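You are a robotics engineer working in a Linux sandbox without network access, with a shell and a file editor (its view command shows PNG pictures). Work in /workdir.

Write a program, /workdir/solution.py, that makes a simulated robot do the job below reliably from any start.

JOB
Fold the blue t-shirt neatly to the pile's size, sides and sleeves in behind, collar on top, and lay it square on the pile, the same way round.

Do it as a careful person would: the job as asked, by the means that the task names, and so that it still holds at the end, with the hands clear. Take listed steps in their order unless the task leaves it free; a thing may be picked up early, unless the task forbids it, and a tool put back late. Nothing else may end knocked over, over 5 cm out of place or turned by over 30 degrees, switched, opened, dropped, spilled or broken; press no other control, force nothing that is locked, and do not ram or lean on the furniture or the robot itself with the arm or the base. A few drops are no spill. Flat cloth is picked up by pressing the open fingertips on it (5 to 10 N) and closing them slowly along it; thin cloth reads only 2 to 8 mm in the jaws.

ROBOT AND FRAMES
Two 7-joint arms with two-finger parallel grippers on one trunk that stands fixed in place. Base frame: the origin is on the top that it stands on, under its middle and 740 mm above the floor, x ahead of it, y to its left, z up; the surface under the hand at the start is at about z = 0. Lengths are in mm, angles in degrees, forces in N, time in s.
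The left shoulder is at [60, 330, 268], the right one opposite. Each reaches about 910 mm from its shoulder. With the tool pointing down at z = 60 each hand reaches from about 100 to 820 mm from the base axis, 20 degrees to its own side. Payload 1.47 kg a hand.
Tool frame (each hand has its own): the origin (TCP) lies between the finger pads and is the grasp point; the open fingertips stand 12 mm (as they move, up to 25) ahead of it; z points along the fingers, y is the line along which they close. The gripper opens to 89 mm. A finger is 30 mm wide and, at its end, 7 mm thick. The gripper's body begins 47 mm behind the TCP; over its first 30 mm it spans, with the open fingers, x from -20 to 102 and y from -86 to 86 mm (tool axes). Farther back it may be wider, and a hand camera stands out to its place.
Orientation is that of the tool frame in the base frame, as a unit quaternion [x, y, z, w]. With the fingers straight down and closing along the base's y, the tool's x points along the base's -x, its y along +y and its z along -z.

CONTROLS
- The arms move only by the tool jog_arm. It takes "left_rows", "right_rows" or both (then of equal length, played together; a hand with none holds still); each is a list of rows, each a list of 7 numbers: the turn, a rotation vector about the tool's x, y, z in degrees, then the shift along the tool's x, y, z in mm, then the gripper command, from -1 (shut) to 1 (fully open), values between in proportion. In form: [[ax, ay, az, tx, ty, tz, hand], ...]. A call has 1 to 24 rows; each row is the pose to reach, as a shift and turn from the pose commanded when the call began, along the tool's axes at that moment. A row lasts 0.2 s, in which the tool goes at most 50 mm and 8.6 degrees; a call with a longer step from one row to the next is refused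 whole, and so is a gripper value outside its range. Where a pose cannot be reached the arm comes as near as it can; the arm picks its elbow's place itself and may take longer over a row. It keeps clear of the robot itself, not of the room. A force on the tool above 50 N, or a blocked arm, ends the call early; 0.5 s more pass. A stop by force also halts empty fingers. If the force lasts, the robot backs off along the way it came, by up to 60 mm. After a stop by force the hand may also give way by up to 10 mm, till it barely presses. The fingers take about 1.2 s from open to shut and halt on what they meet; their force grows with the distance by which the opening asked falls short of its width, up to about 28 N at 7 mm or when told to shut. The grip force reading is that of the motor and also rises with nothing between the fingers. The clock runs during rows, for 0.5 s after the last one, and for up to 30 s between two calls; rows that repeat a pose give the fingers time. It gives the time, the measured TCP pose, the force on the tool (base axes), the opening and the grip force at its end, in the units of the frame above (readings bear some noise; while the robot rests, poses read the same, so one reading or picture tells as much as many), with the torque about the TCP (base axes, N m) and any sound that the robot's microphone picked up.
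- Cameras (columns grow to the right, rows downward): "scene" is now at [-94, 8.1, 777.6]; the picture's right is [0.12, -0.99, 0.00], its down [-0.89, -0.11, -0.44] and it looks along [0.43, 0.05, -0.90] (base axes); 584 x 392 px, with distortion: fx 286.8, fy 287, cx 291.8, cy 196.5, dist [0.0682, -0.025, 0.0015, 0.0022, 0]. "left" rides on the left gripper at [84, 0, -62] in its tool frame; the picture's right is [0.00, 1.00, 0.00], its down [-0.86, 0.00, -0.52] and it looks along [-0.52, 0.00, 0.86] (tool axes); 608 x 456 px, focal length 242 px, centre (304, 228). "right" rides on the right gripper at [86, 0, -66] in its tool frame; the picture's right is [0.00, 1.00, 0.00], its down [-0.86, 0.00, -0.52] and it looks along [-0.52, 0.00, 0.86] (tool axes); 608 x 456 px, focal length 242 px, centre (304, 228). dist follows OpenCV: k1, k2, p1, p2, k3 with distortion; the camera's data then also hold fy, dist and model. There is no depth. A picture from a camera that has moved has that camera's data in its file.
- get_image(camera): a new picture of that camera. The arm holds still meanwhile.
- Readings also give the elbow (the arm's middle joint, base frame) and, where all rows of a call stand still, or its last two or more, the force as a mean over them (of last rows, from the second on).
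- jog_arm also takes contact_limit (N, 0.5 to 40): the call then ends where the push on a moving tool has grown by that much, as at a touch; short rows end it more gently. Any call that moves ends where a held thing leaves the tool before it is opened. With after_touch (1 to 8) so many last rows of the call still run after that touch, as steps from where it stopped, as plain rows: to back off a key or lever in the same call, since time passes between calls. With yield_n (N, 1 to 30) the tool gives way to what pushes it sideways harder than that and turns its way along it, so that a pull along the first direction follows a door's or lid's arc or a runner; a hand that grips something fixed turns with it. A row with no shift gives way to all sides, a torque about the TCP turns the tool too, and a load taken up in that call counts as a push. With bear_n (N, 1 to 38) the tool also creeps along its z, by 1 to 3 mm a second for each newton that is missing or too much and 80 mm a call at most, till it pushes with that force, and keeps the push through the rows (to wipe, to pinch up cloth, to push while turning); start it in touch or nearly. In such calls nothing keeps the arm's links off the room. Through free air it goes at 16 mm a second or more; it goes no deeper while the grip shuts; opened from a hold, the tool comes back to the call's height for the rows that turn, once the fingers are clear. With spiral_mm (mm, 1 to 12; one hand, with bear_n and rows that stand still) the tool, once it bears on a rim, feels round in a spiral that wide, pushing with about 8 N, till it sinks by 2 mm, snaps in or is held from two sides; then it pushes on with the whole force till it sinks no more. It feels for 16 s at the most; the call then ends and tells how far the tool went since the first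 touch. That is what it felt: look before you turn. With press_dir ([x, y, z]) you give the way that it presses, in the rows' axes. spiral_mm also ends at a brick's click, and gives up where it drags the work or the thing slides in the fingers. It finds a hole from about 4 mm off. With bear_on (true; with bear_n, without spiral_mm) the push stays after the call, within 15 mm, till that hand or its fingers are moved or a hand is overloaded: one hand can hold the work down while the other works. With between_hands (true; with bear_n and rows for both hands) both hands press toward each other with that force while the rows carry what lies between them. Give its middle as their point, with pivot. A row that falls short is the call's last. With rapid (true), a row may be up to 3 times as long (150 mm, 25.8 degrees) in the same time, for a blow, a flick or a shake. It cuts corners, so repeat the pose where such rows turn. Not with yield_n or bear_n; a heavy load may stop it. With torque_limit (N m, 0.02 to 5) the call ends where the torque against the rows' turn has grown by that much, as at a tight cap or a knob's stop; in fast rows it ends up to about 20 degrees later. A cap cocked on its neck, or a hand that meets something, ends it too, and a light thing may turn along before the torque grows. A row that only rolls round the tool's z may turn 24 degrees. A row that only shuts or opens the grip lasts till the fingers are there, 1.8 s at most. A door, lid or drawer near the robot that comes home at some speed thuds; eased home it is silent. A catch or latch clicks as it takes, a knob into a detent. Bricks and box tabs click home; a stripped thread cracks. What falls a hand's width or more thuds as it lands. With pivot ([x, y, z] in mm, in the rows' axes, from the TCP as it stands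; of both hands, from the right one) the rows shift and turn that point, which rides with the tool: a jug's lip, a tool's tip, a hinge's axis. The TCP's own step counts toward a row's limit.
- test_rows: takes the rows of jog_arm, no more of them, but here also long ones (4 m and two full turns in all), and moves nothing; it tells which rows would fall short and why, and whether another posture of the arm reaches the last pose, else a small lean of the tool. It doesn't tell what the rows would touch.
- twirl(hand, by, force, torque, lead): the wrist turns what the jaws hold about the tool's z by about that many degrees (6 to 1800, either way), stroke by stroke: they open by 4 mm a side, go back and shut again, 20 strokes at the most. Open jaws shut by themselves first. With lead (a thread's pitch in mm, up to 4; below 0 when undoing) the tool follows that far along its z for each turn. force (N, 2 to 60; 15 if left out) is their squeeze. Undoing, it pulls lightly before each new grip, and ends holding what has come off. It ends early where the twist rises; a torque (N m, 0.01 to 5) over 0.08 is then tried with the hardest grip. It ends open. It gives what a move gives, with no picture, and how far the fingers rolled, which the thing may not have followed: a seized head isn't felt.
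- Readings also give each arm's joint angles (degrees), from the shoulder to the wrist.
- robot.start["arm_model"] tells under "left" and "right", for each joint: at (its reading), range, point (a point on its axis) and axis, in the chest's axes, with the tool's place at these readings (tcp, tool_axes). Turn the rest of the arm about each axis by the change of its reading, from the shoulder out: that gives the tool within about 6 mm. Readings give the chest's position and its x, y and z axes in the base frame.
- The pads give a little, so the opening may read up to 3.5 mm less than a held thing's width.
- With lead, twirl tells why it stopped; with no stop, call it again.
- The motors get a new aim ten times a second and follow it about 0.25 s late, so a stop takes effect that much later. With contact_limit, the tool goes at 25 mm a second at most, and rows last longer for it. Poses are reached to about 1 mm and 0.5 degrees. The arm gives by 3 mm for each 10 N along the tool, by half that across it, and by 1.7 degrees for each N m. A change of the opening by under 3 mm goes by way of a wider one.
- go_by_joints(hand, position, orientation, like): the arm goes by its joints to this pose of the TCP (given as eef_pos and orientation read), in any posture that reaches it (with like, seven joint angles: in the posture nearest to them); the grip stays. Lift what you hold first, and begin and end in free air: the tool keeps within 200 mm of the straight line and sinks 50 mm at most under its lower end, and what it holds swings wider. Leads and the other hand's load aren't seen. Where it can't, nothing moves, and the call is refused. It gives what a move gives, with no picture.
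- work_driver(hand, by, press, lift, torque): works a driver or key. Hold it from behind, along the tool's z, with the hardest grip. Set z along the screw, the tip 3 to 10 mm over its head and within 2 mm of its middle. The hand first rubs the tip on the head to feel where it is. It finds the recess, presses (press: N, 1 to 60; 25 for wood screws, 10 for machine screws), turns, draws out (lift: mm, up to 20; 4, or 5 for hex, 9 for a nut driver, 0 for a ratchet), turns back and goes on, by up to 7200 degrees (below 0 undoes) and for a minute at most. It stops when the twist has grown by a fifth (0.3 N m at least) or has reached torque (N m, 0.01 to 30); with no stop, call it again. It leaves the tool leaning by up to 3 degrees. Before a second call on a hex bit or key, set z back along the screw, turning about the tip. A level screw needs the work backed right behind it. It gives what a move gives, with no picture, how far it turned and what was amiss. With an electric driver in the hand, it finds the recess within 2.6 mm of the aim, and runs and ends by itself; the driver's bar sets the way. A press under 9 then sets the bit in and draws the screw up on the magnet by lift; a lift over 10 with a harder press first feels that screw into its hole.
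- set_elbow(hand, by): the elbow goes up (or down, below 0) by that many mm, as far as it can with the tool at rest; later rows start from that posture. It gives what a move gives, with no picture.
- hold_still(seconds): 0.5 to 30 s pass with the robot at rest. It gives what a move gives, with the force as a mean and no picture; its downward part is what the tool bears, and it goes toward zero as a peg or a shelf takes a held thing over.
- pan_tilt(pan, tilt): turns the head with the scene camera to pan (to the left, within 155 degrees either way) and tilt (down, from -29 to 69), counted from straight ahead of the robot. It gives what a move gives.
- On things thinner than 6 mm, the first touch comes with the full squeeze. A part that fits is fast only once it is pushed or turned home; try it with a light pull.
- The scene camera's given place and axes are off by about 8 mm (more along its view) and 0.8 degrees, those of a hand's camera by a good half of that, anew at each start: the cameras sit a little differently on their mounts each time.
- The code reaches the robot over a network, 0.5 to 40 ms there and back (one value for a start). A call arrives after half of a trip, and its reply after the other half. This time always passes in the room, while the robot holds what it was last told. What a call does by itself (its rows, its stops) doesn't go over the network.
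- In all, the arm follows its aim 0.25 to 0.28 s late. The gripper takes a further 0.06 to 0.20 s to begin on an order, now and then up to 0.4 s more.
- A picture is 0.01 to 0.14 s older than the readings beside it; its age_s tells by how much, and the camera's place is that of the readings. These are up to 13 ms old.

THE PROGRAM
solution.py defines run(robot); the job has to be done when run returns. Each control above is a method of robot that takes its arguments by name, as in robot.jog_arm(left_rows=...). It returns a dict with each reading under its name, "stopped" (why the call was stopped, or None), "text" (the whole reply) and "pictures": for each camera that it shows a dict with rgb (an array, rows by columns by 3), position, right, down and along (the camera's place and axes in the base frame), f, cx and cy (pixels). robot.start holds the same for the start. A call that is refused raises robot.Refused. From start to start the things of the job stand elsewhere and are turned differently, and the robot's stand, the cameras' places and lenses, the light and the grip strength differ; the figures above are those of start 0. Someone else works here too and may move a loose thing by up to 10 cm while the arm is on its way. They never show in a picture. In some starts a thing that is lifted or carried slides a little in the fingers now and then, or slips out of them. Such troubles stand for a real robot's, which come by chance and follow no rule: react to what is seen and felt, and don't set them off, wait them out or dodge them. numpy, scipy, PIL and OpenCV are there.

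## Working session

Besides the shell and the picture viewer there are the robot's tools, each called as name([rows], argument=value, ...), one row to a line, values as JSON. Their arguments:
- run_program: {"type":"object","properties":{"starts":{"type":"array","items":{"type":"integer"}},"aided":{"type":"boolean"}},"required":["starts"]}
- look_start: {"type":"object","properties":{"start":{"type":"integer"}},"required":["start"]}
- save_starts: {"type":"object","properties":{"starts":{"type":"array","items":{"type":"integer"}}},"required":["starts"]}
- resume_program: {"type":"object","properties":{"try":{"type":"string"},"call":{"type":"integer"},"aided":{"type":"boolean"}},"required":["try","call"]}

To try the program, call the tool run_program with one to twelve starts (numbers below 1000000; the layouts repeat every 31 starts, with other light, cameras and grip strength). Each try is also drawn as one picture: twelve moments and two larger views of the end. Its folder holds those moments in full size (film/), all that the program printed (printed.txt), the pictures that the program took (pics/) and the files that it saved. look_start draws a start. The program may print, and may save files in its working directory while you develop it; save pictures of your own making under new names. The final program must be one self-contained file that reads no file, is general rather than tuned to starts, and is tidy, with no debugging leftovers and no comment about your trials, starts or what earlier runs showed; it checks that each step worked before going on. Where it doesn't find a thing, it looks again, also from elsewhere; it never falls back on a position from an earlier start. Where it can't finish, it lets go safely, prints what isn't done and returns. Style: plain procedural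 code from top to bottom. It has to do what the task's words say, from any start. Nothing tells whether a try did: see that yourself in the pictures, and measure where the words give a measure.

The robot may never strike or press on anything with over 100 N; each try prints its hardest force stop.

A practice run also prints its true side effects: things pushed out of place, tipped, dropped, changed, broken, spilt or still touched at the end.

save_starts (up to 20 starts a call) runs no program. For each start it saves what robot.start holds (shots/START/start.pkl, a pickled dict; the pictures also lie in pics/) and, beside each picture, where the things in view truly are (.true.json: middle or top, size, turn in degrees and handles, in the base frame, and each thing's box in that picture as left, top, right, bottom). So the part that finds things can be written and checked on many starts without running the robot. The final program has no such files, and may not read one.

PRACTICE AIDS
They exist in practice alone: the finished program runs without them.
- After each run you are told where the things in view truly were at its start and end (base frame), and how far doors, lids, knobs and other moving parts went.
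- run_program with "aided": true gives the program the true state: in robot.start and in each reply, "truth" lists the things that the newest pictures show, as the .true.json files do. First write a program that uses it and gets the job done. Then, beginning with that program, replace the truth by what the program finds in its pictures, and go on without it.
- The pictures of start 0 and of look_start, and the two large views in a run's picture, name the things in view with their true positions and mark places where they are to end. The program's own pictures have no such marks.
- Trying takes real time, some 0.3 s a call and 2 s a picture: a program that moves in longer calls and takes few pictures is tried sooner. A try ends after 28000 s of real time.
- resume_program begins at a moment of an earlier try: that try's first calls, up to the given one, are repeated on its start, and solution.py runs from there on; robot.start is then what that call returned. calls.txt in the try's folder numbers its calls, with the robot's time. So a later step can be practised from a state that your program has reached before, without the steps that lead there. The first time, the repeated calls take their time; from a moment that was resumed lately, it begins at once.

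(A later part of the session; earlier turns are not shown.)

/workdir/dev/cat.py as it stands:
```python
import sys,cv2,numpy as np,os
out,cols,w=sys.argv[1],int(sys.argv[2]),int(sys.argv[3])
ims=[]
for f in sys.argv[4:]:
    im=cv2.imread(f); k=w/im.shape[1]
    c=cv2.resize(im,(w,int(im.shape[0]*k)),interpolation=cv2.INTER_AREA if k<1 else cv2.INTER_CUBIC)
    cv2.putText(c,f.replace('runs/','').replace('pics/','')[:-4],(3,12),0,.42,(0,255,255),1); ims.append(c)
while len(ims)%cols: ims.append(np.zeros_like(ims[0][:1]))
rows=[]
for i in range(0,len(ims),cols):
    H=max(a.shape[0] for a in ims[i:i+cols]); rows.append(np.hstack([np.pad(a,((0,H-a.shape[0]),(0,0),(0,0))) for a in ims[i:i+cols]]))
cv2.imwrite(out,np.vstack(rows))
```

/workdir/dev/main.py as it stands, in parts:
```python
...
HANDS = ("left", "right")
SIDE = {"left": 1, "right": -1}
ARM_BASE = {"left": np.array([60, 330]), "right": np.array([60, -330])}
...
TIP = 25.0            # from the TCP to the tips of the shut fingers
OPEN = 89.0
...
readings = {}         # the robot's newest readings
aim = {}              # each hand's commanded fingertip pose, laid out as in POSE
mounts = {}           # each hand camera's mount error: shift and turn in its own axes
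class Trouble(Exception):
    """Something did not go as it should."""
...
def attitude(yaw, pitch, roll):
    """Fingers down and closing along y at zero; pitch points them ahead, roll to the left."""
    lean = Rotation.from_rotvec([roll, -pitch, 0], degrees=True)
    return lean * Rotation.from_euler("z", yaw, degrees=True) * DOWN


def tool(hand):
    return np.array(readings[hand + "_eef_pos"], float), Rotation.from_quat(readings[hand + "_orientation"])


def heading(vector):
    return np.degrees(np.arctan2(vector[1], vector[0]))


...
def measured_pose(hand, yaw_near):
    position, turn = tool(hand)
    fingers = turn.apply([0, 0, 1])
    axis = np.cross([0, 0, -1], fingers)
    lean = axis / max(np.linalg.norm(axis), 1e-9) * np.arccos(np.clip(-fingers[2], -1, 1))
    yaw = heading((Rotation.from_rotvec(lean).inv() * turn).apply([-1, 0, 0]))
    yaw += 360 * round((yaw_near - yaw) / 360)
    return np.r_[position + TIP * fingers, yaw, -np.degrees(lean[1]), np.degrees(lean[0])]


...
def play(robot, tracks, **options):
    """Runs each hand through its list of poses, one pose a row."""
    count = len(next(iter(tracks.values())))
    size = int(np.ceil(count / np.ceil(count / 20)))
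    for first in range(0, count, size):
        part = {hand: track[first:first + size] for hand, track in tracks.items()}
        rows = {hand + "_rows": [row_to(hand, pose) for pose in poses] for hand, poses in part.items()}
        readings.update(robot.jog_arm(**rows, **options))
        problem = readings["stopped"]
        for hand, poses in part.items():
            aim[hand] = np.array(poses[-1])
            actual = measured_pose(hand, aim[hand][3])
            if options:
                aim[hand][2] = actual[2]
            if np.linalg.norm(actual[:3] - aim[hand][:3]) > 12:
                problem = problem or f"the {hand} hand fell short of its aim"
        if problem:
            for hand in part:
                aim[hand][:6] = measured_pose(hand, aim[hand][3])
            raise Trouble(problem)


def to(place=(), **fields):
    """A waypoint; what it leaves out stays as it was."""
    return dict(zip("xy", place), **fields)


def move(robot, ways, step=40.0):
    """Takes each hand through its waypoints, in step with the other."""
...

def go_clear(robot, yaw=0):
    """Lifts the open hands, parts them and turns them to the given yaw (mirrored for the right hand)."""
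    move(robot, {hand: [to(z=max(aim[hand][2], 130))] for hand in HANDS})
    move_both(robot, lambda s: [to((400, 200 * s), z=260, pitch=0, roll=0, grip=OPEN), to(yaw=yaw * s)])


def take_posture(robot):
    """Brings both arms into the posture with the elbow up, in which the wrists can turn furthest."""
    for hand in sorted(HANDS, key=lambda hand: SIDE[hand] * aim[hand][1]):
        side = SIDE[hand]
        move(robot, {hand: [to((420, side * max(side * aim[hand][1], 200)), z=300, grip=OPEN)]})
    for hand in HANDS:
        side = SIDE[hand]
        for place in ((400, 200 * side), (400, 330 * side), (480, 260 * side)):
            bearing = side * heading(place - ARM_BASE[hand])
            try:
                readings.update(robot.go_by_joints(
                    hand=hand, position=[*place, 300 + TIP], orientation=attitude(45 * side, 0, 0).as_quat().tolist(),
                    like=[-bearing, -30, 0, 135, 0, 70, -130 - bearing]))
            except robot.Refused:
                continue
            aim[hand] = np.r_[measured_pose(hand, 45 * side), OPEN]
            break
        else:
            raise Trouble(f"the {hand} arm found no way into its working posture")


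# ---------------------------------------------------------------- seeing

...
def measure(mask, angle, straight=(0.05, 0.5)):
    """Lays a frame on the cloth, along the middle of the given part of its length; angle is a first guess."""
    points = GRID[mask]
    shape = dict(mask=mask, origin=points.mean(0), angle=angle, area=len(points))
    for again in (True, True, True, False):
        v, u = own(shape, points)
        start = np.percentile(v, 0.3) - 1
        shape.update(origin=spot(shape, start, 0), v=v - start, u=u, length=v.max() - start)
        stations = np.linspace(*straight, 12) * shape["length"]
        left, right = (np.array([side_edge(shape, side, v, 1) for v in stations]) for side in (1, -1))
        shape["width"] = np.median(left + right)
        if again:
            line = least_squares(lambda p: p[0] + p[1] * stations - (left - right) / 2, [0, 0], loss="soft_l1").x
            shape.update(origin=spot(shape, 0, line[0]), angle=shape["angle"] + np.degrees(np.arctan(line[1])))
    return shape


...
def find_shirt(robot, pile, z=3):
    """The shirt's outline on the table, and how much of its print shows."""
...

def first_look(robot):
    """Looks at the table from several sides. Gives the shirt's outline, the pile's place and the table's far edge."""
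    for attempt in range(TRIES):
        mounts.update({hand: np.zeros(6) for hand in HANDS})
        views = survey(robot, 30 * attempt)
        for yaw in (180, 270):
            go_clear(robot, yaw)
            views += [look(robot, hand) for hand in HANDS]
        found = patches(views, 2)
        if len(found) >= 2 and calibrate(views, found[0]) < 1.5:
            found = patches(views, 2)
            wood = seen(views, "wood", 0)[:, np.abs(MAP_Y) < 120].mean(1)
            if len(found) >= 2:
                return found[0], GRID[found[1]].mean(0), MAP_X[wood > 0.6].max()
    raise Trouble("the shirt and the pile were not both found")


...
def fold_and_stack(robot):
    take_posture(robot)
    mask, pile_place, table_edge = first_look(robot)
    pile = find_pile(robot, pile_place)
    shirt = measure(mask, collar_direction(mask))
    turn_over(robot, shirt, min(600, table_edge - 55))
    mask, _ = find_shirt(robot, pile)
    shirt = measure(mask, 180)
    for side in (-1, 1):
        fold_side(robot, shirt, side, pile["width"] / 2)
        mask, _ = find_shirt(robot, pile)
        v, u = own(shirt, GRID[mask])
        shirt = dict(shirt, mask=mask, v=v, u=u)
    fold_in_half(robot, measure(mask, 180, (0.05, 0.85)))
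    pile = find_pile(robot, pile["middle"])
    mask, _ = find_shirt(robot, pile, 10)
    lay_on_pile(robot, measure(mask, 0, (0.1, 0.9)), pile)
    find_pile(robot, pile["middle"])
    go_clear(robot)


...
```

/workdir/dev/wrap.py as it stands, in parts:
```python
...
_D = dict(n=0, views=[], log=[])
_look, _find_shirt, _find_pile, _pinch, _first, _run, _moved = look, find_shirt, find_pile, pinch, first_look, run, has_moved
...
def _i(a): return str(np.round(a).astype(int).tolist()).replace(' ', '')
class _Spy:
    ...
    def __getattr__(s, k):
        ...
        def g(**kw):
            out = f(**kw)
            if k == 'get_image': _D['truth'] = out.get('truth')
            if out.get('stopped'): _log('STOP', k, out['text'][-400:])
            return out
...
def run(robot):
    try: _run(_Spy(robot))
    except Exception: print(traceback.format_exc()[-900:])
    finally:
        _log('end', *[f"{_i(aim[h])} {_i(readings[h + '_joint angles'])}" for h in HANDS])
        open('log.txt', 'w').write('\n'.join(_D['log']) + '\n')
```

```bash
cd /workdir; for s in 7 19 21 5; do echo == $s; cat runs/015_start$s/log.txt | cut -c1-420; done; python dev/cat.py m1.png 6 300 runs/015_start5/top_[1-6]*.png runs/015_start21/top_[1-5]*.png runs/015_start7/top_[012]*.png
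```

```text
== 7
first [114,20] 12.1 [397,298,127281] wall 701.0 [ 4.8  1.3 -1.1  0.3 -0.2 -0.4] [ 1.4 -0.3  5.1 -0.2  0.3  0.3]
pile 0 [285,483] 0.7 [191,174,56] T own[[83,169,2],[145,-126,2],[460,-142,3],[367,309,3]] neck[491,99,2] top9.0 cor[[367,309],[83,169],[145,-126],[460,-142]] c[315,63,2]
pinch 58.9 [390,237,2] w3.5 [455,-64,2] w2.8
shirt 1 [379,2] [447,366] 90.0 area 113723 white 0 T own[[557,147,2],[556,-144,12],[262,-218,4],[251,218,8]] neck[255,-7,21] top47.0 cor[[557,147],[251,218],[262,-218],[556,-144]] c[358,0,4]
pinch 93.3 [272,181,2] w3.9 [533,119,2] w4.1
shirt 2 [377,-67] [372,311] 0.9 area 87530 white 0 T own[[555,51,20],[556,-143,12],[263,-219,4],[261,-1,22]] neck[246,-8,17] top42.0 cor[[554,91],[228,80],[263,-219],[556,-143]] c[359,-23,6]
pinch 113.9 [535,-77,142] w39.3 [284,-201,137] w39.8
end [535,-77,142,0,0,0,40] [175,-68,-93,77,-69,92,-108] [284,-201,137,0,0,0,40] [51,-42,-21,162,-16,60,-136]
== 19
first [89,-41] 23.6 [395,296,125209] wall 651.0 [-2.3  1.9  6.2 -0.1  0.1 -0.1] [ -1.   -4.6 -11.1   0.1   0.5  -0.1]
pile 0 [235,484] 0.7 [191,173,54] T own[[29,99,2],[147,-178,2],[460,-131,3],[278,292,3]] neck[442,112,2] top9.0 cor[[278,292],[29,99],[147,-178],[460,-131]] c[276,41,2]
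pinch 59.2 [316,225,2] w3.4 [438,-56,2] w3.4
STOP jog_arm 0]
right joints allow a turn about the tool's z of: [240.0, -100.0]
chest position: [0.1, 0.0, 268.1]
chest axes: [[1.0, 0.0, 0.0001], [0.0, 1.0, 0.0], [-0.0001, 0.0, 1.0]]
head pan, tilt: [16.9, 67.7]
stops so far: 1, the hardest at 61 N
stopped in row 12 (right hand): the force on the tool passed its limit at 61 N (the readings are from after the stop); the commanded pose is now the measured one
end [587,153,380,90,13,0,0] [54,6,-36,85,-1,77,-72] [575,-151,380,-90,15,0,0] [18,2,4,91,-6,74,-67]
== 21
first [85,-4] -19.8 [397,297,125750] wall 702.0 [ 3.3  0.  10.1  0.3  0.4 -0.1] [ 3.3 -1.9  6.9  0.   0.1 -0.3]
pile 0 [286,385] 0.0 [191,174,56] T own[[137,138,2],[35,-145,2],[295,-324,3],[452,108,3]] neck[448,-135,2] top9.0 cor[[137,138],[35,-145],[295,-324],[452,108]] c[278,-74,2]
pinch 52.8 [435,34,2] w3.1 [331,-256,2] w2.8
shirt 1 [372,0] [451,383] 90.0 area 120050 white 0 T own[[558,150,2],[558,-147,7],[258,-219,3],[255,220,7]] neck[196,-1,10] top25.0 cor[[558,150],[255,220],[258,-219],[558,-147]] c[358,1,3]
pinch 86.3 [274,182,2] w3.9 [534,119,2] w3.7
shirt 2 [373,-71] [309,385] 90.0 area 87339 white 0 T own[[554,37,27],[560,-143,7],[265,-221,4],[264,-7,19]] neck[194,4,5] top32.0 cor[[554,56],[197,78],[265,-221],[560,-143]] c[360,-26,6]
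pinch 111.0 [535,-112,2] w3.5 [290,-181,2] w4.1
shirt 3 [374,-4] [169,384] 90.0 area 58860 white 0 T own[[556,39,27],[556,-38,33],[273,-1,30],[263,-10,12]] neck[195,1,5] top34.0 cor[[555,59],[197,75],[196,-75],[561,-77]] c[361,-2,9]
pinch 143.8 [228,63,4] w4.5 [226,-69,4] w4.8
pile 4 [285,383] 0.7 [191,172,58] T own[[557,31,25],[554,-33,23],[498,0,5],[500,-6,15]] neck[521,-3,41] top54.0 cor[[550,72],[395,80],[404,-91],[560,-75]] c[475,-3,16]
shirt 5 [478,0] [171,171] 4.3 area 26904 white 1925 T own[[557,31,25],[554,-33,23],[498,0,5],[500,-6,15]] neck[521,-3,41] top54.0 cor[[550,72],[395,80],[404,-91],[560,-75]] c[475,-3,16]
pinch 183.7 [520,42,11] w6.3 [523,-46,10] w6.9
STOP jog_arm 0]
left joints allow a turn about the tool's z of: [10.0, -10.0]
right joints allow a turn about the tool's z of: [0.0, -100.0]
chest position: [0.1, 0.1, 268.0]
chest axes: [[1.0, 0.0001, 0.0], [-0.0001, 1.0, 0.0], [0.0, 0.0, 1.0]]
head pan, tilt: [-19.9, 65.9]
stops so far: 1
stopped in row 8 (left hand): the arm was blocked (arm near the robot's body); the commanded pose is now the measured one
end [200,427,219,0,0,-15,0] [-131,108,139,148,-37,122,-147] [202,338,219,1,0,26,0] [53,24,27,96,-7,37,-100]
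== 5
first [120,-90] 7.5 [397,297,127295] wall 702.0 [ 3.8  2.6 -0.2  0.2  0.1 -0. ] [ 0.9  3.7 11.7  0.6  0.6  0.3]
pile 0 [286,384] 0.0 [192,174,56] T own[[100,60,2],[139,-239,3],[452,-279,3],[394,178,3]] neck[501,-41,2] top9.0 cor[[394,178],[100,60],[139,-239],[452,-279]] c[323,-63,2]
pinch 52.1 [413,103,2] w3.6 [453,-201,2] w3.4
shirt 1 [369,-2] [453,390] 90.0 area 121877 white 0 T own[[560,146,2],[556,-150,6],[251,-220,9],[259,220,6]] neck[187,0,2] top19.0 cor[[560,146],[259,220],[251,-220],[556,-150]] c[357,-1,3]
pinch 85.1 [282,181,2] w4.1 [535,116,2] w2.9
shirt 2 [369,-74] [314,393] 89.0 area 91816 white 0 T own[[557,54,22],[558,-148,6],[257,-221,9],[267,-11,25]] neck[187,3,2] top27.0 cor[[556,80],[187,68],[257,-221],[558,-148]] c[359,-26,5]
pinch 113.1 [534,-117,2] w3.1 [276,-185,2] w3.9
shirt 3 [371,-4] [394,174] -0.0 area 63121 white 0 T own[[557,55,23],[554,-48,16],[266,7,26],[267,-5,14]] neck[188,1,2] top28.0 cor[[557,82],[187,66],[198,-73],[557,-84]] c[360,-1,8]
pinch 146.4 [223,68,5] w4.4 [221,-64,4] w4.1
pile 4 [286,383] 0.7 [190,173,58] T own[[552,46,26],[553,-52,16],[475,31,5],[479,-9,10]] neck[553,-3,6] top43.0 cor[[556,83],[385,81],[394,-92],[556,-93]] c[468,-4,14]
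shirt 5 [476,-9] [182,183] 1.8 area 30892 white 1728 T own[[552,46,26],[553,-52,16],[475,31,5],[479,-9,10]] neck[553,-3,6] top43.0 cor[[556,83],[385,81],[394,-92],[556,-93]] c[468,-4,14]
pinch 186.1 [523,52,8] w6.2 [523,-67,8] w4.4
pile 6 [283,384] -0.7 [182,176,90] T own[[360,425,75],[359,341,75],[280,422,67],[281,381,71]] neck[363,387,69] top100.0 cor[[362,466],[192,470],[202,296],[361,304]] c[275,385,75]
end [400,200,260,0,0,0,89] [92,-45,-52,127,-34,85,-127] [400,-200,260,0,0,0,89] [5,-23,14,130,6,73,-164]
```

View /workdir/m1.png

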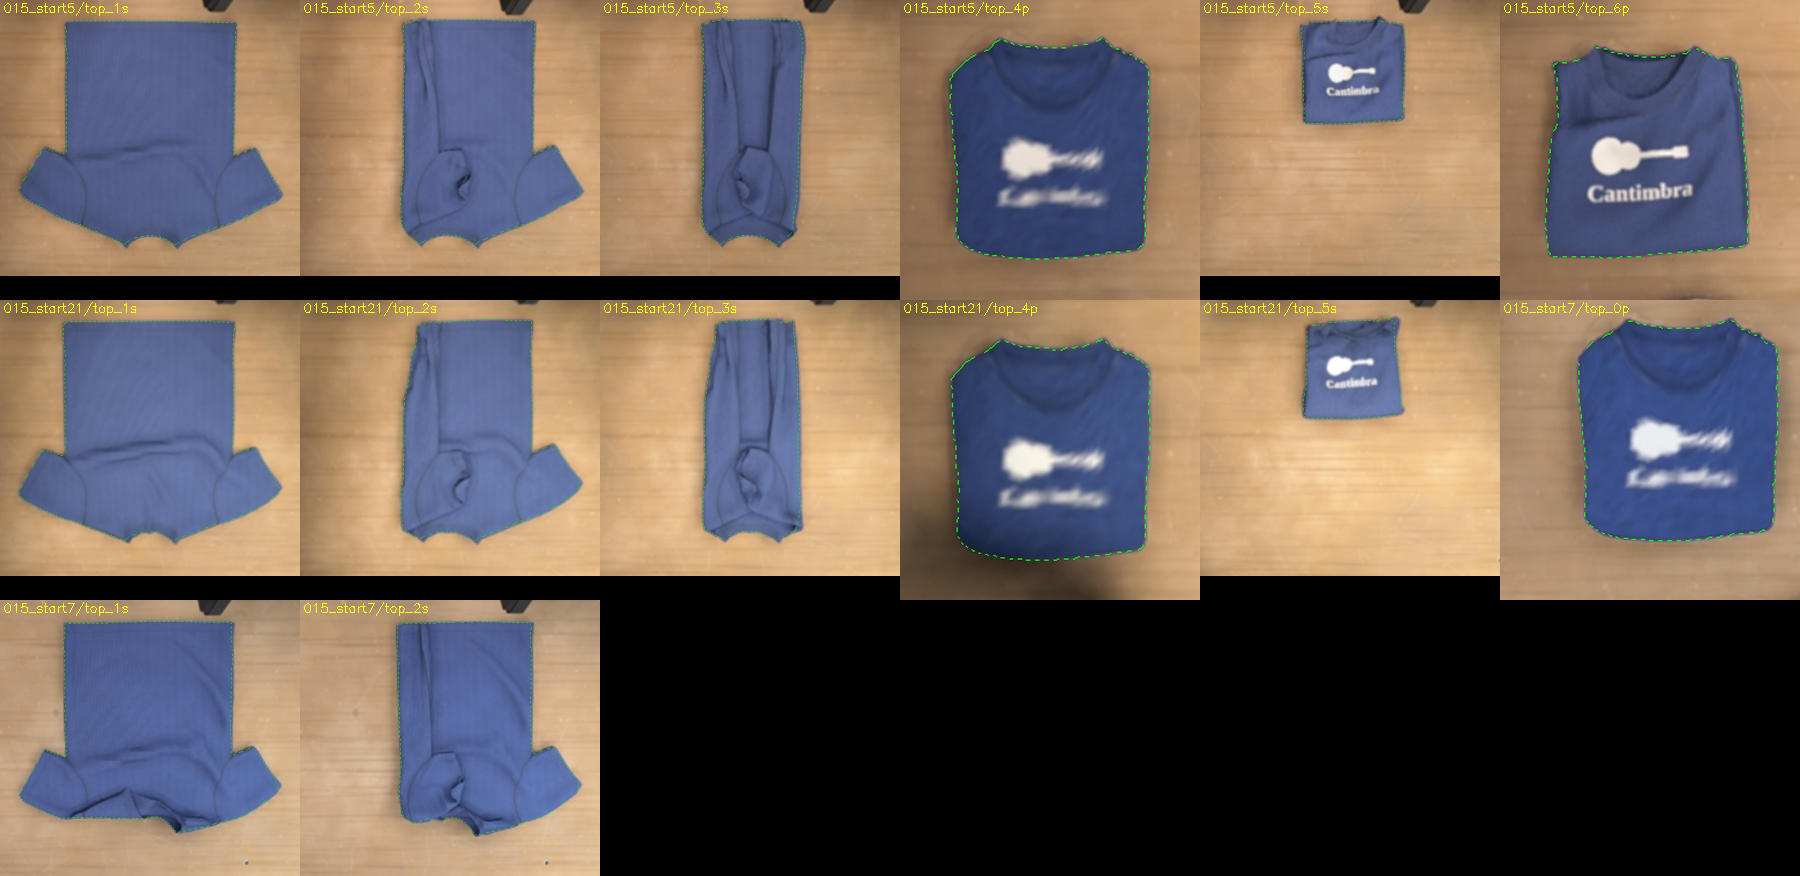

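```bash
cd /workdir; ls runs/015_start19/pics | grep png | tr '\n' ' '; python dev/cat.py m1.png 3 584 runs/015_start19/film/00*.png runs/015_start19/film/11*.png shots/19/pics/*scene.png $(ls runs/015_start19/pics/*_right.png | head -4) $(ls runs/015_start5/pics/*_right.png | sed -n 2,3p)
```

```text
000_left.png 000_right.png 000_scene.png 010_left.png 011_right.png 016_left.png 017_right.png 020_left.png 021_right.png 028_left.png 030_left.png 037_left.png 038_right.png 
```

View /workdir/m1.png

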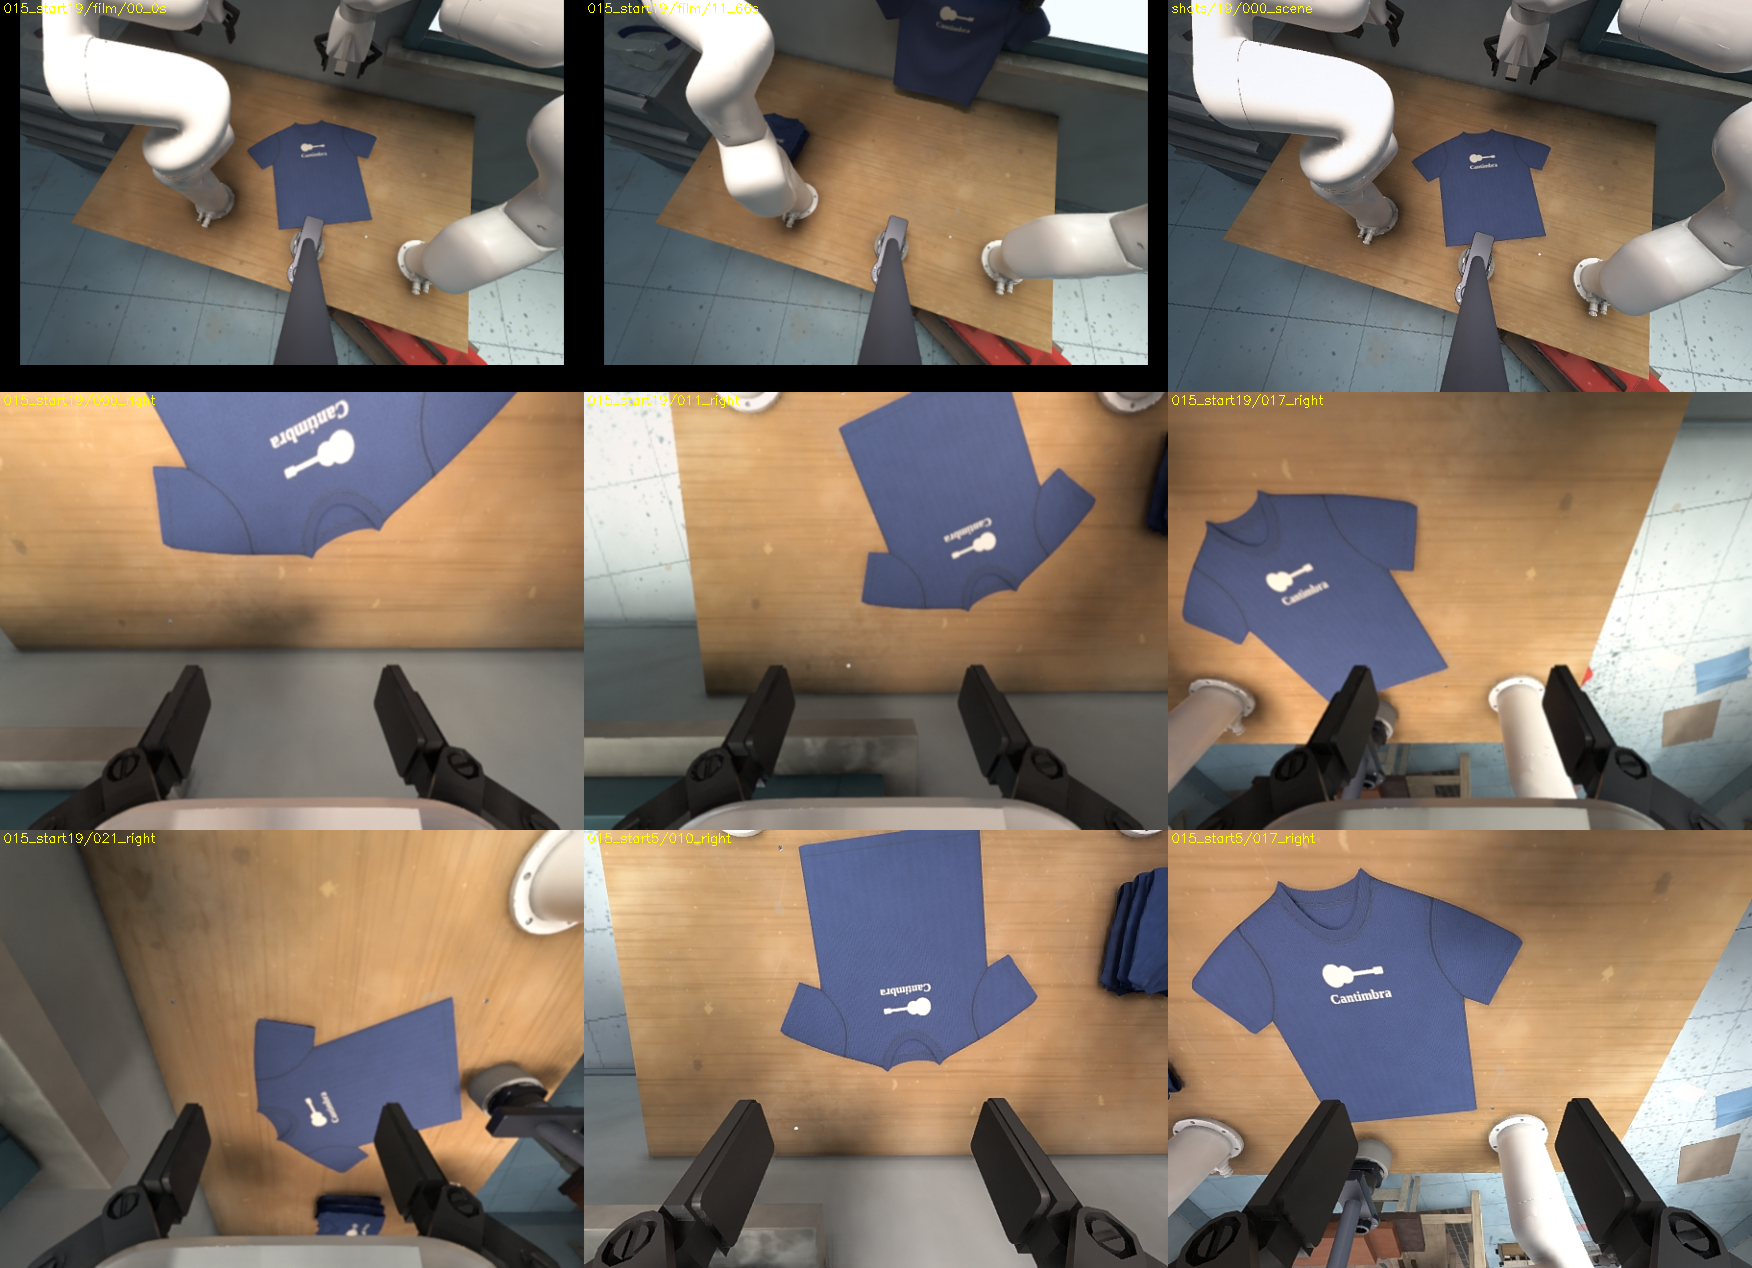

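```bash
cd /workdir; python - <<'E'
s=open('dev/main.py').read()
old=s[s.index("def go_clear(robot, yaw=0):"):s.index("# ---------------------------------------------------------------- seeing")]
new='''def go_clear(robot, yaw=0):
    """Lifts and parts the open hands, then sets each arm elbow up with the given yaw (mirrored for the right one)."""
    move(robot, {hand: [to(z=max(aim[hand][2], 130)), to((400, s * max(s * aim[hand][1], 200)), z=260, pitch=0, roll=0, grip=OPEN)]
                 for hand, s in SIDE.items()})
    for hand, s in SIDE.items():
        for place in ((400, 200 * s), (440, 240 * s), (380, 270 * s)):
            bearing = s * heading(place - ARM_BASE[hand])
            try:
                readings.update(robot.go_by_joints(
                    hand=hand, position=[*place, 260 + TIP], orientation=attitude(yaw * s, 0, 0).as_quat().tolist(),
                    like=[-bearing, -30, 0, 135, 0, 70, yaw - bearing - 175]))
            except robot.Refused:
                continue
            aim[hand] = np.r_[measured_pose(hand, yaw * s), OPEN]
            break
        else:
            raise Trouble(f"the {hand} arm found no way into its working posture")


'''
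s=s.replace(old,new).replace("    take_posture(robot)\n","").replace("min(600, table_edge - 55)","min(600, table_edge - 100)")
s=s.replace('''    if again:''','''    if again:''')
s=s.replace('''            if options:
                aim[hand][2] = actual[2]
''','''            if options:
                aim[hand][2] = actual[2]
''')
s=s.replace('''    return np.r_[position + TIP''','''    return np.r_[position + TIP''')
open('dev/main.py','w').write(s)
s=open('dev/wrap.py').read()
s=s.replace("""            if out.get('stopped')""","""            if 'left_joint angles' in out: _D.setdefault('j', []).append(f"{out['time_s']} {k[:3]} " + ' '.join(_i(out[h + '_eef_pos']) + _i(out[h + '_joint angles']) + f"w{out[h + '_grip_width']}" for h in HANDS))
            if out.get('stopped')""")
s=s.replace("""        open('log.txt', 'w')""","""        open('joints.txt', 'w').write('\\n'.join(_D.get('j', [])) + '\\n')
        open('log.txt', 'w')""")
s=s.replace("out['text'][-400:]","out['text'][-200:].replace('\\n', ' ')")
s=s.replace("def first_look(robot):\n    out = _first(robot);","def first_look(robot):\n    out = _first(robot); pickle.dump(dict(mounts), open('mounts.pkl', 'wb'));")
open('dev/wrap.py','w').write(s)
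E
cat > dev/res.py <<'E'


def _run(robot):
    readings.update(robot.hold_still(seconds=0.5))
    for hand, s in SIDE.items():
        p = tool(hand)[0]; w = readings[hand + '_grip_width']
        aim[hand] = np.r_[measured_pose(hand, heading(p[:2] - ARM_BASE[hand]) + s * (readings[hand + '_joint angles'][6] + 175)), w if w > 16 else 0]
    mounts.update(zip(HANDS, np.array(MOUNTS, float).reshape(2, 6)))
    exp(robot)
E
cat > dev/x1.py <<'E'
MOUNTS=[4.8,1.3,-1.1,.3,-.2,-.4,1.4,-.3,5.1,-.2,.3,.3]
def exp(robot):
    pile=dict(middle=np.array([287,483.]))
    move(robot,{'left':[to((400,250),z=200,pitch=0)],'right':[to((350,0),z=100,pitch=0,grip=70),to(z=9)]})
    move(robot,{'right':[to(x=130),to(z=80)]},48)
    find_shirt(robot,pile)
E
grep -n get_image runs/015_start7/calls.txt | tr '\n' ';'; cat dev/main.py dev/wrap.py dev/res.py dev/x1.py > solution.py
```

```text
8:8 14.9 s get_image;9:9 15.0 s get_image;13:13 23.0 s get_image;14:14 23.1 s get_image;17:17 27.3 s get_image;18:18 27.4 s get_image;23:23 40.2 s get_image;25:25 41.8 s get_image;30:30 54.7 s get_image;31:31 54.8 s get_image;43:43 81.1 s get_image;44:44 81.1 s get_image;49:49 89.1 s get_image;50:50 89.2 s get_image;60:60 107.3 s get_image;61:61 107.4 s get_image;
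```

resume_program(try="015_start7", call=44, aided=true)

```text
start 7: the program ran to its end; ended at 95 s after 9 calls; force stops 0; side effects: none; picture: runs/016_start7/film.png
truly, at the start (base frame, mm): blue t-shirt middle [315.0, 63.0, 2.0], its own corners (two of the hem, then the upper outer ends) [[83.0, 169.0, 2.0], [145.0, -126.0, 2.0], [460.0, -142.0, 3.0], [367.0, 309.0, 3.0]], the middle of its top edge [491.0, 99.0, 2.0], 100% lying open; folded blue t-shirt middle [287.0, 483.0, 51.0], turned -90.0 degrees; folded blue t-shirt middle [288.0, 478.0, 10.0], turned -91.0 degrees; safety goggles middle [384.0, 855.0, 247.0], turned -90.0 degrees
truly, at the end (base frame, mm): blue t-shirt middle [358.0, 0.0, 4.0], its own corners (two of the hem, then the upper outer ends) [[557.0, 147.0, 2.0], [556.0, -144.0, 12.0], [262.0, -218.0, 4.0], [251.0, 218.0, 8.0]], the middle of its top edge [255.0, -7.0, 21.0], 94% lying open
```

```bash
cd /workdir; cat runs/016_start7/log.txt runs/016_start7/joints.txt; python dev/cat.py m1.png 2 520 runs/015_start7/top_1s.png runs/016_start7/top_0s.png
```

```text
shirt 0 [379,2] [448,365] 90.0 area 113438 white 0 T own[[557,147,2],[556,-144,12],[262,-218,4],[251,218,8]] neck[255,-7,21] top47.0 cor[[557,147],[251,218],[262,-218],[556,-144]] c[358,0,4]
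end [455,115,330,0,-22,0,89] [24,14,-2,77,9,109,-156] [455,-115,330,0,-22,0,89] [24,15,-1,76,9,109,-156]
82.2 hol [463,113,353][152,-31,-105,76,-15,110,-135]w88.7 [464,-115,353][48,17,-32,76,16,110,-161]w89.0
84.9 jog [402,250,224][78,-42,-54,138,-34,74,-137]w88.7 [350,-1,124][65,2,-17,133,1,45,-132]w70.1
86.7 jog [402,250,224][78,-42,-54,138,-34,74,-137]w88.7 [130,-1,106][80,-14,-2,154,-1,40,-101]w70.1
90.4 jog [399,251,286][77,-43,-48,130,-30,83,-138]w88.7 [401,-199,284][62,-27,-34,129,-15,75,-145]w88.4
92.2 go_ [400,200,285][23,-22,-2,129,-1,73,-158]w88.7 [401,-199,284][62,-27,-34,129,-15,75,-145]w88.4
93.8 go_ [400,200,285][23,-22,-2,129,-1,73,-158]w88.7 [400,-200,284][23,-22,-2,129,-1,73,-158]w88.4
95.2 jog [464,116,353][24,14,-2,77,9,109,-156]w88.7 [464,-115,354][24,15,-1,76,9,109,-156]w88.4
```

View /workdir/m1.png

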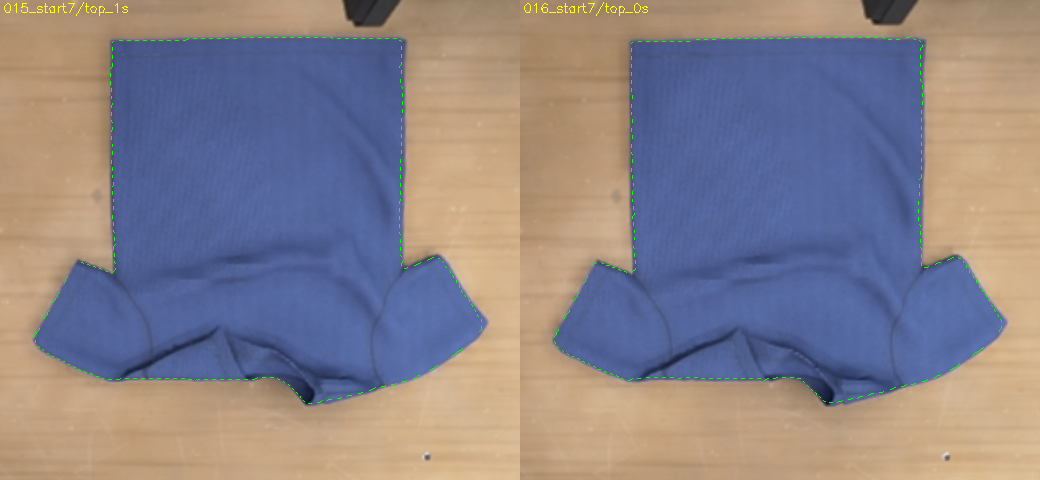

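```bash
cd /workdir; cat > dev/x1.py <<'E'
MOUNTS=[4.8,1.3,-1.1,.3,-.2,-.4,1.4,-.3,5.1,-.2,.3,.3]
def exp(robot):
    pile=dict(middle=np.array([287,483.]))
    go_clear(robot)
    move(robot,{'right':[to((350,0),z=100,pitch=0,grip=80),to(z=-1)]})
    move(robot,{'right':[to(x=140),to(z=80)]},48)
    find_shirt(robot,pile)
E
cat dev/main.py dev/wrap.py dev/res.py dev/x1.py > solution.py
```

```text
(no output)
```

resume_program(try="015_start7", call=44, aided=true)

```text
start 7: the program ran to its end; ended at 104 s after 18 calls; force stops 0; side effects: none; picture: runs/017_start7/film.png
truly, at the start (base frame, mm): blue t-shirt middle [315.0, 63.0, 2.0], its own corners (two of the hem, then the upper outer ends) [[83.0, 169.0, 2.0], [145.0, -126.0, 2.0], [460.0, -142.0, 3.0], [367.0, 309.0, 3.0]], the middle of its top edge [491.0, 99.0, 2.0], 100% lying open; folded blue t-shirt middle [287.0, 483.0, 51.0], turned -90.0 degrees; folded blue t-shirt middle [288.0, 478.0, 10.0], turned -91.0 degrees; safety goggles middle [384.0, 855.0, 247.0], turned -90.0 degrees
truly, at the end (base frame, mm): blue t-shirt middle [185.0, 5.0, 4.0], its own corners (two of the hem, then the upper outer ends) [[345.0, 153.0, 17.0], [398.0, -88.0, 7.0], [135.0, -225.0, 2.0], [98.0, 212.0, 7.0]], the middle of its top edge [21.0, -15.0, 3.0], 92% lying open
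```

```bash
cd /workdir; cat runs/017_start7/log.txt runs/017_start7/joints.txt; python dev/cat.py m1.png 2 520 runs/015_start7/top_1s.png runs/017_start7/top_0s.png
```

```text
shirt 0 [189,27] [400,415] 27.6 area 111978 white 0 T own[[345,153,17],[398,-88,7],[135,-225,2],[98,212,7]] neck[21,-15,3] top28.0 cor[[345,163],[4,34],[135,-225],[400,-99]] c[185,5,4]
end [365,115,375,0,-22,0,89] [27,-1,0,89,11,111,-151] [365,-115,375,0,-22,0,89] [26,-1,1,89,10,112,-151]
82.2 hol [463,114,353][152,-31,-105,76,-15,110,-135]w88.7 [464,-115,353][48,17,-32,76,16,110,-161]w89.0
83.8 jog [400,200,285][85,-38,-49,128,-29,81,-133]w88.7 [400,-200,284][52,-25,-26,130,-11,74,-149]w89.0
85.8 go_ [400,200,285][23,-22,-2,129,-1,73,-159]w88.7 [400,-200,284][52,-25,-26,130,-11,74,-149]w89.0
87.2 go_ [400,200,285][23,-22,-2,129,-1,73,-158]w88.7 [400,-200,284][23,-22,-2,129,-1,73,-158]w89.0
89.7 jog [400,200,285][23,-22,-2,129,-1,73,-158]w88.7 [350,1,24][35,17,13,135,-8,29,-126]w80.0
92.5 jog [400,200,285][23,-22,-2,129,-1,73,-158]w88.7 [140,-3,104][51,-15,27,154,10,40,-111]w80.0
96.0 jog [400,200,285][23,-22,-2,129,-1,73,-158]w88.7 [399,-199,285][34,-23,-11,129,-4,73,-154]w88.8
96.8 go_ [400,200,285][23,-22,-2,129,-1,73,-158]w88.7 [399,-198,285][34,-22,-11,129,-4,73,-154]w88.8
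97.8 go_ [400,200,285][23,-22,-2,129,-1,73,-158]w88.7 [399,-200,285][23,-22,-2,129,-1,73,-158]w88.8
99.2 jog [464,116,352][24,15,-2,77,9,109,-156]w88.7 [466,-115,354][24,15,-1,76,9,109,-156]w88.8
101.2 jog [401,199,286][23,-22,-2,129,-1,73,-158]w88.7 [398,-200,283][23,-23,-2,130,0,73,-159]w88.8
102.0 go_ [400,200,285][23,-22,-2,129,-1,73,-158]w88.7 [398,-199,284][23,-22,-2,130,0,73,-158]w88.8
102.7 go_ [400,200,285][23,-22,-2,129,-1,73,-158]w88.7 [400,-199,285][23,-22,-1,129,-1,73,-158]w88.8
104.2 jog [375,115,398][27,-1,0,89,11,111,-151]w88.7 [374,-116,398][26,-1,1,89,10,112,-151]w88.8
```

View /workdir/m1.png

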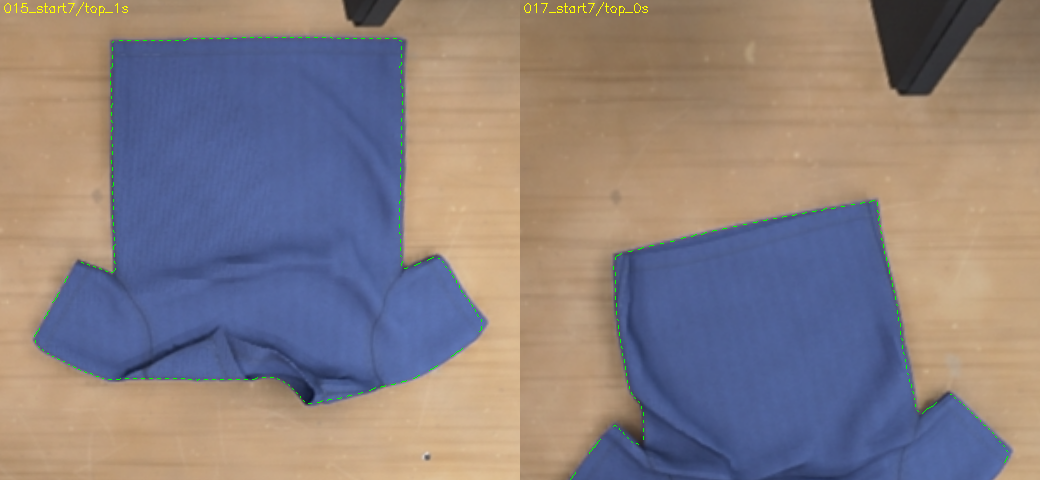

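```bash
cd /workdir; cat > dev/x1.py <<'E'
MOUNTS=[4.8,1.3,-1.1,.3,-.2,-.4,1.4,-.3,5.1,-.2,.3,.3]
def exp(robot):
    pile=dict(middle=np.array([287,483.]))
    go_clear(robot)
    move(robot,{'left':[to((480,130),z=200,yaw=180),to((480,0),z=80),to(z=2)]})
    play(robot,{'left':[aim['left']]*4},bear_n=8,bear_on=True)
    print(readings['left_eef_pos'],readings['left_contact_force'])
    move(robot,{'right':[to((325,-100),z=150),to((325,0),z=80,grip=80),to(z=Z)]})
    print(readings['right_eef_pos'],readings['right_contact_force'])
    move(robot,{'right':[to(x=150),to(z=80)]},20)
    move(robot,{'left':[to(z=130),to(y=200)],'right':[to(z=130),to((250,-200))]})
    find_shirt(robot,pile)
Z=2
E
cat dev/main.py dev/wrap.py dev/res.py dev/x1.py > solution.py
```

```text
(no output)
```

resume_program(try="015_start7", call=44, aided=true)

```text
start 7: the program ran to its end; ended at 115 s after 16 calls; force stops 0; side effects: none; picture: runs/018_start7/film.png
truly, at the start (base frame, mm): blue t-shirt middle [315.0, 63.0, 2.0], its own corners (two of the hem, then the upper outer ends) [[83.0, 169.0, 2.0], [145.0, -126.0, 2.0], [460.0, -142.0, 3.0], [367.0, 309.0, 3.0]], the middle of its top edge [491.0, 99.0, 2.0], 100% lying open; folded blue t-shirt middle [287.0, 483.0, 51.0], turned -90.0 degrees; folded blue t-shirt middle [288.0, 478.0, 10.0], turned -91.0 degrees; safety goggles middle [384.0, 855.0, 247.0], turned -90.0 degrees
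truly, at the end (base frame, mm): blue t-shirt middle [356.0, 0.0, 3.0], its own corners (two of the hem, then the upper outer ends) [[557.0, 147.0, 2.0], [555.0, -144.0, 12.0], [264.0, -220.0, 4.0], [251.0, 218.0, 7.0]], the middle of its top edge [186.0, -2.0, 2.0], 99% lying open
[480.3, 0.3, 14.9] [0.2, 1.0, 2.6]
[325.6, -0.9, 26.0] [0.0, -0.5, 0.1]
```

```bash
cd /workdir; echo "Z=7" >> solution.py
```

```text
(no output)
```

resume_program(try="015_start7", call=44, aided=true)

```text
start 7: the program ran to its end; ended at 115 s after 16 calls; force stops 0; side effects: none; picture: runs/019_start7/film.png
truly, at the start (base frame, mm): blue t-shirt middle [315.0, 63.0, 2.0], its own corners (two of the hem, then the upper outer ends) [[83.0, 169.0, 2.0], [145.0, -126.0, 2.0], [460.0, -142.0, 3.0], [367.0, 309.0, 3.0]], the middle of its top edge [491.0, 99.0, 2.0], 100% lying open; folded blue t-shirt middle [287.0, 483.0, 51.0], turned -90.0 degrees; folded blue t-shirt middle [288.0, 478.0, 10.0], turned -91.0 degrees; safety goggles middle [384.0, 855.0, 247.0], turned -90.0 degrees
truly, at the end (base frame, mm): blue t-shirt middle [356.0, 0.0, 3.0], its own corners (two of the hem, then the upper outer ends) [[557.0, 147.0, 2.0], [555.0, -144.0, 11.0], [263.0, -219.0, 4.0], [252.0, 218.0, 8.0]], the middle of its top edge [187.0, -3.0, 2.0], 99% lying open
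[479.8, -0.0, 14.7] [-0.7, 0.3, 3.0]
[324.1, 1.7, 31.7] [0.0, -0.5, 0.1]
```

```bash
cd /workdir; head -1 runs/01[89]_start7/log.txt; python dev/cat.py m1.png 3 480 runs/015_start7/top_1s.png runs/01[89]_start7/top_0s.png
```

```text
==> runs/018_start7/log.txt <==
shirt 0 [368,0] [451,389] 90.0 area 120499 white 0 T own[[557,147,2],[555,-144,12],[264,-220,4],[251,218,7]] neck[186,-2,2] top18.0 cor[[557,147],[251,218],[264,-220],[555,-144]] c[356,0,3]

==> runs/019_start7/log.txt <==
shirt 0 [369,2] [389,451] 0.7 area 120102 white 0 T own[[557,147,2],[555,-144,11],[263,-219,4],[252,218,8]] neck[187,-3,2] top19.0 cor[[557,147],[252,218],[263,-219],[555,-144]] c[356,0,3]
```

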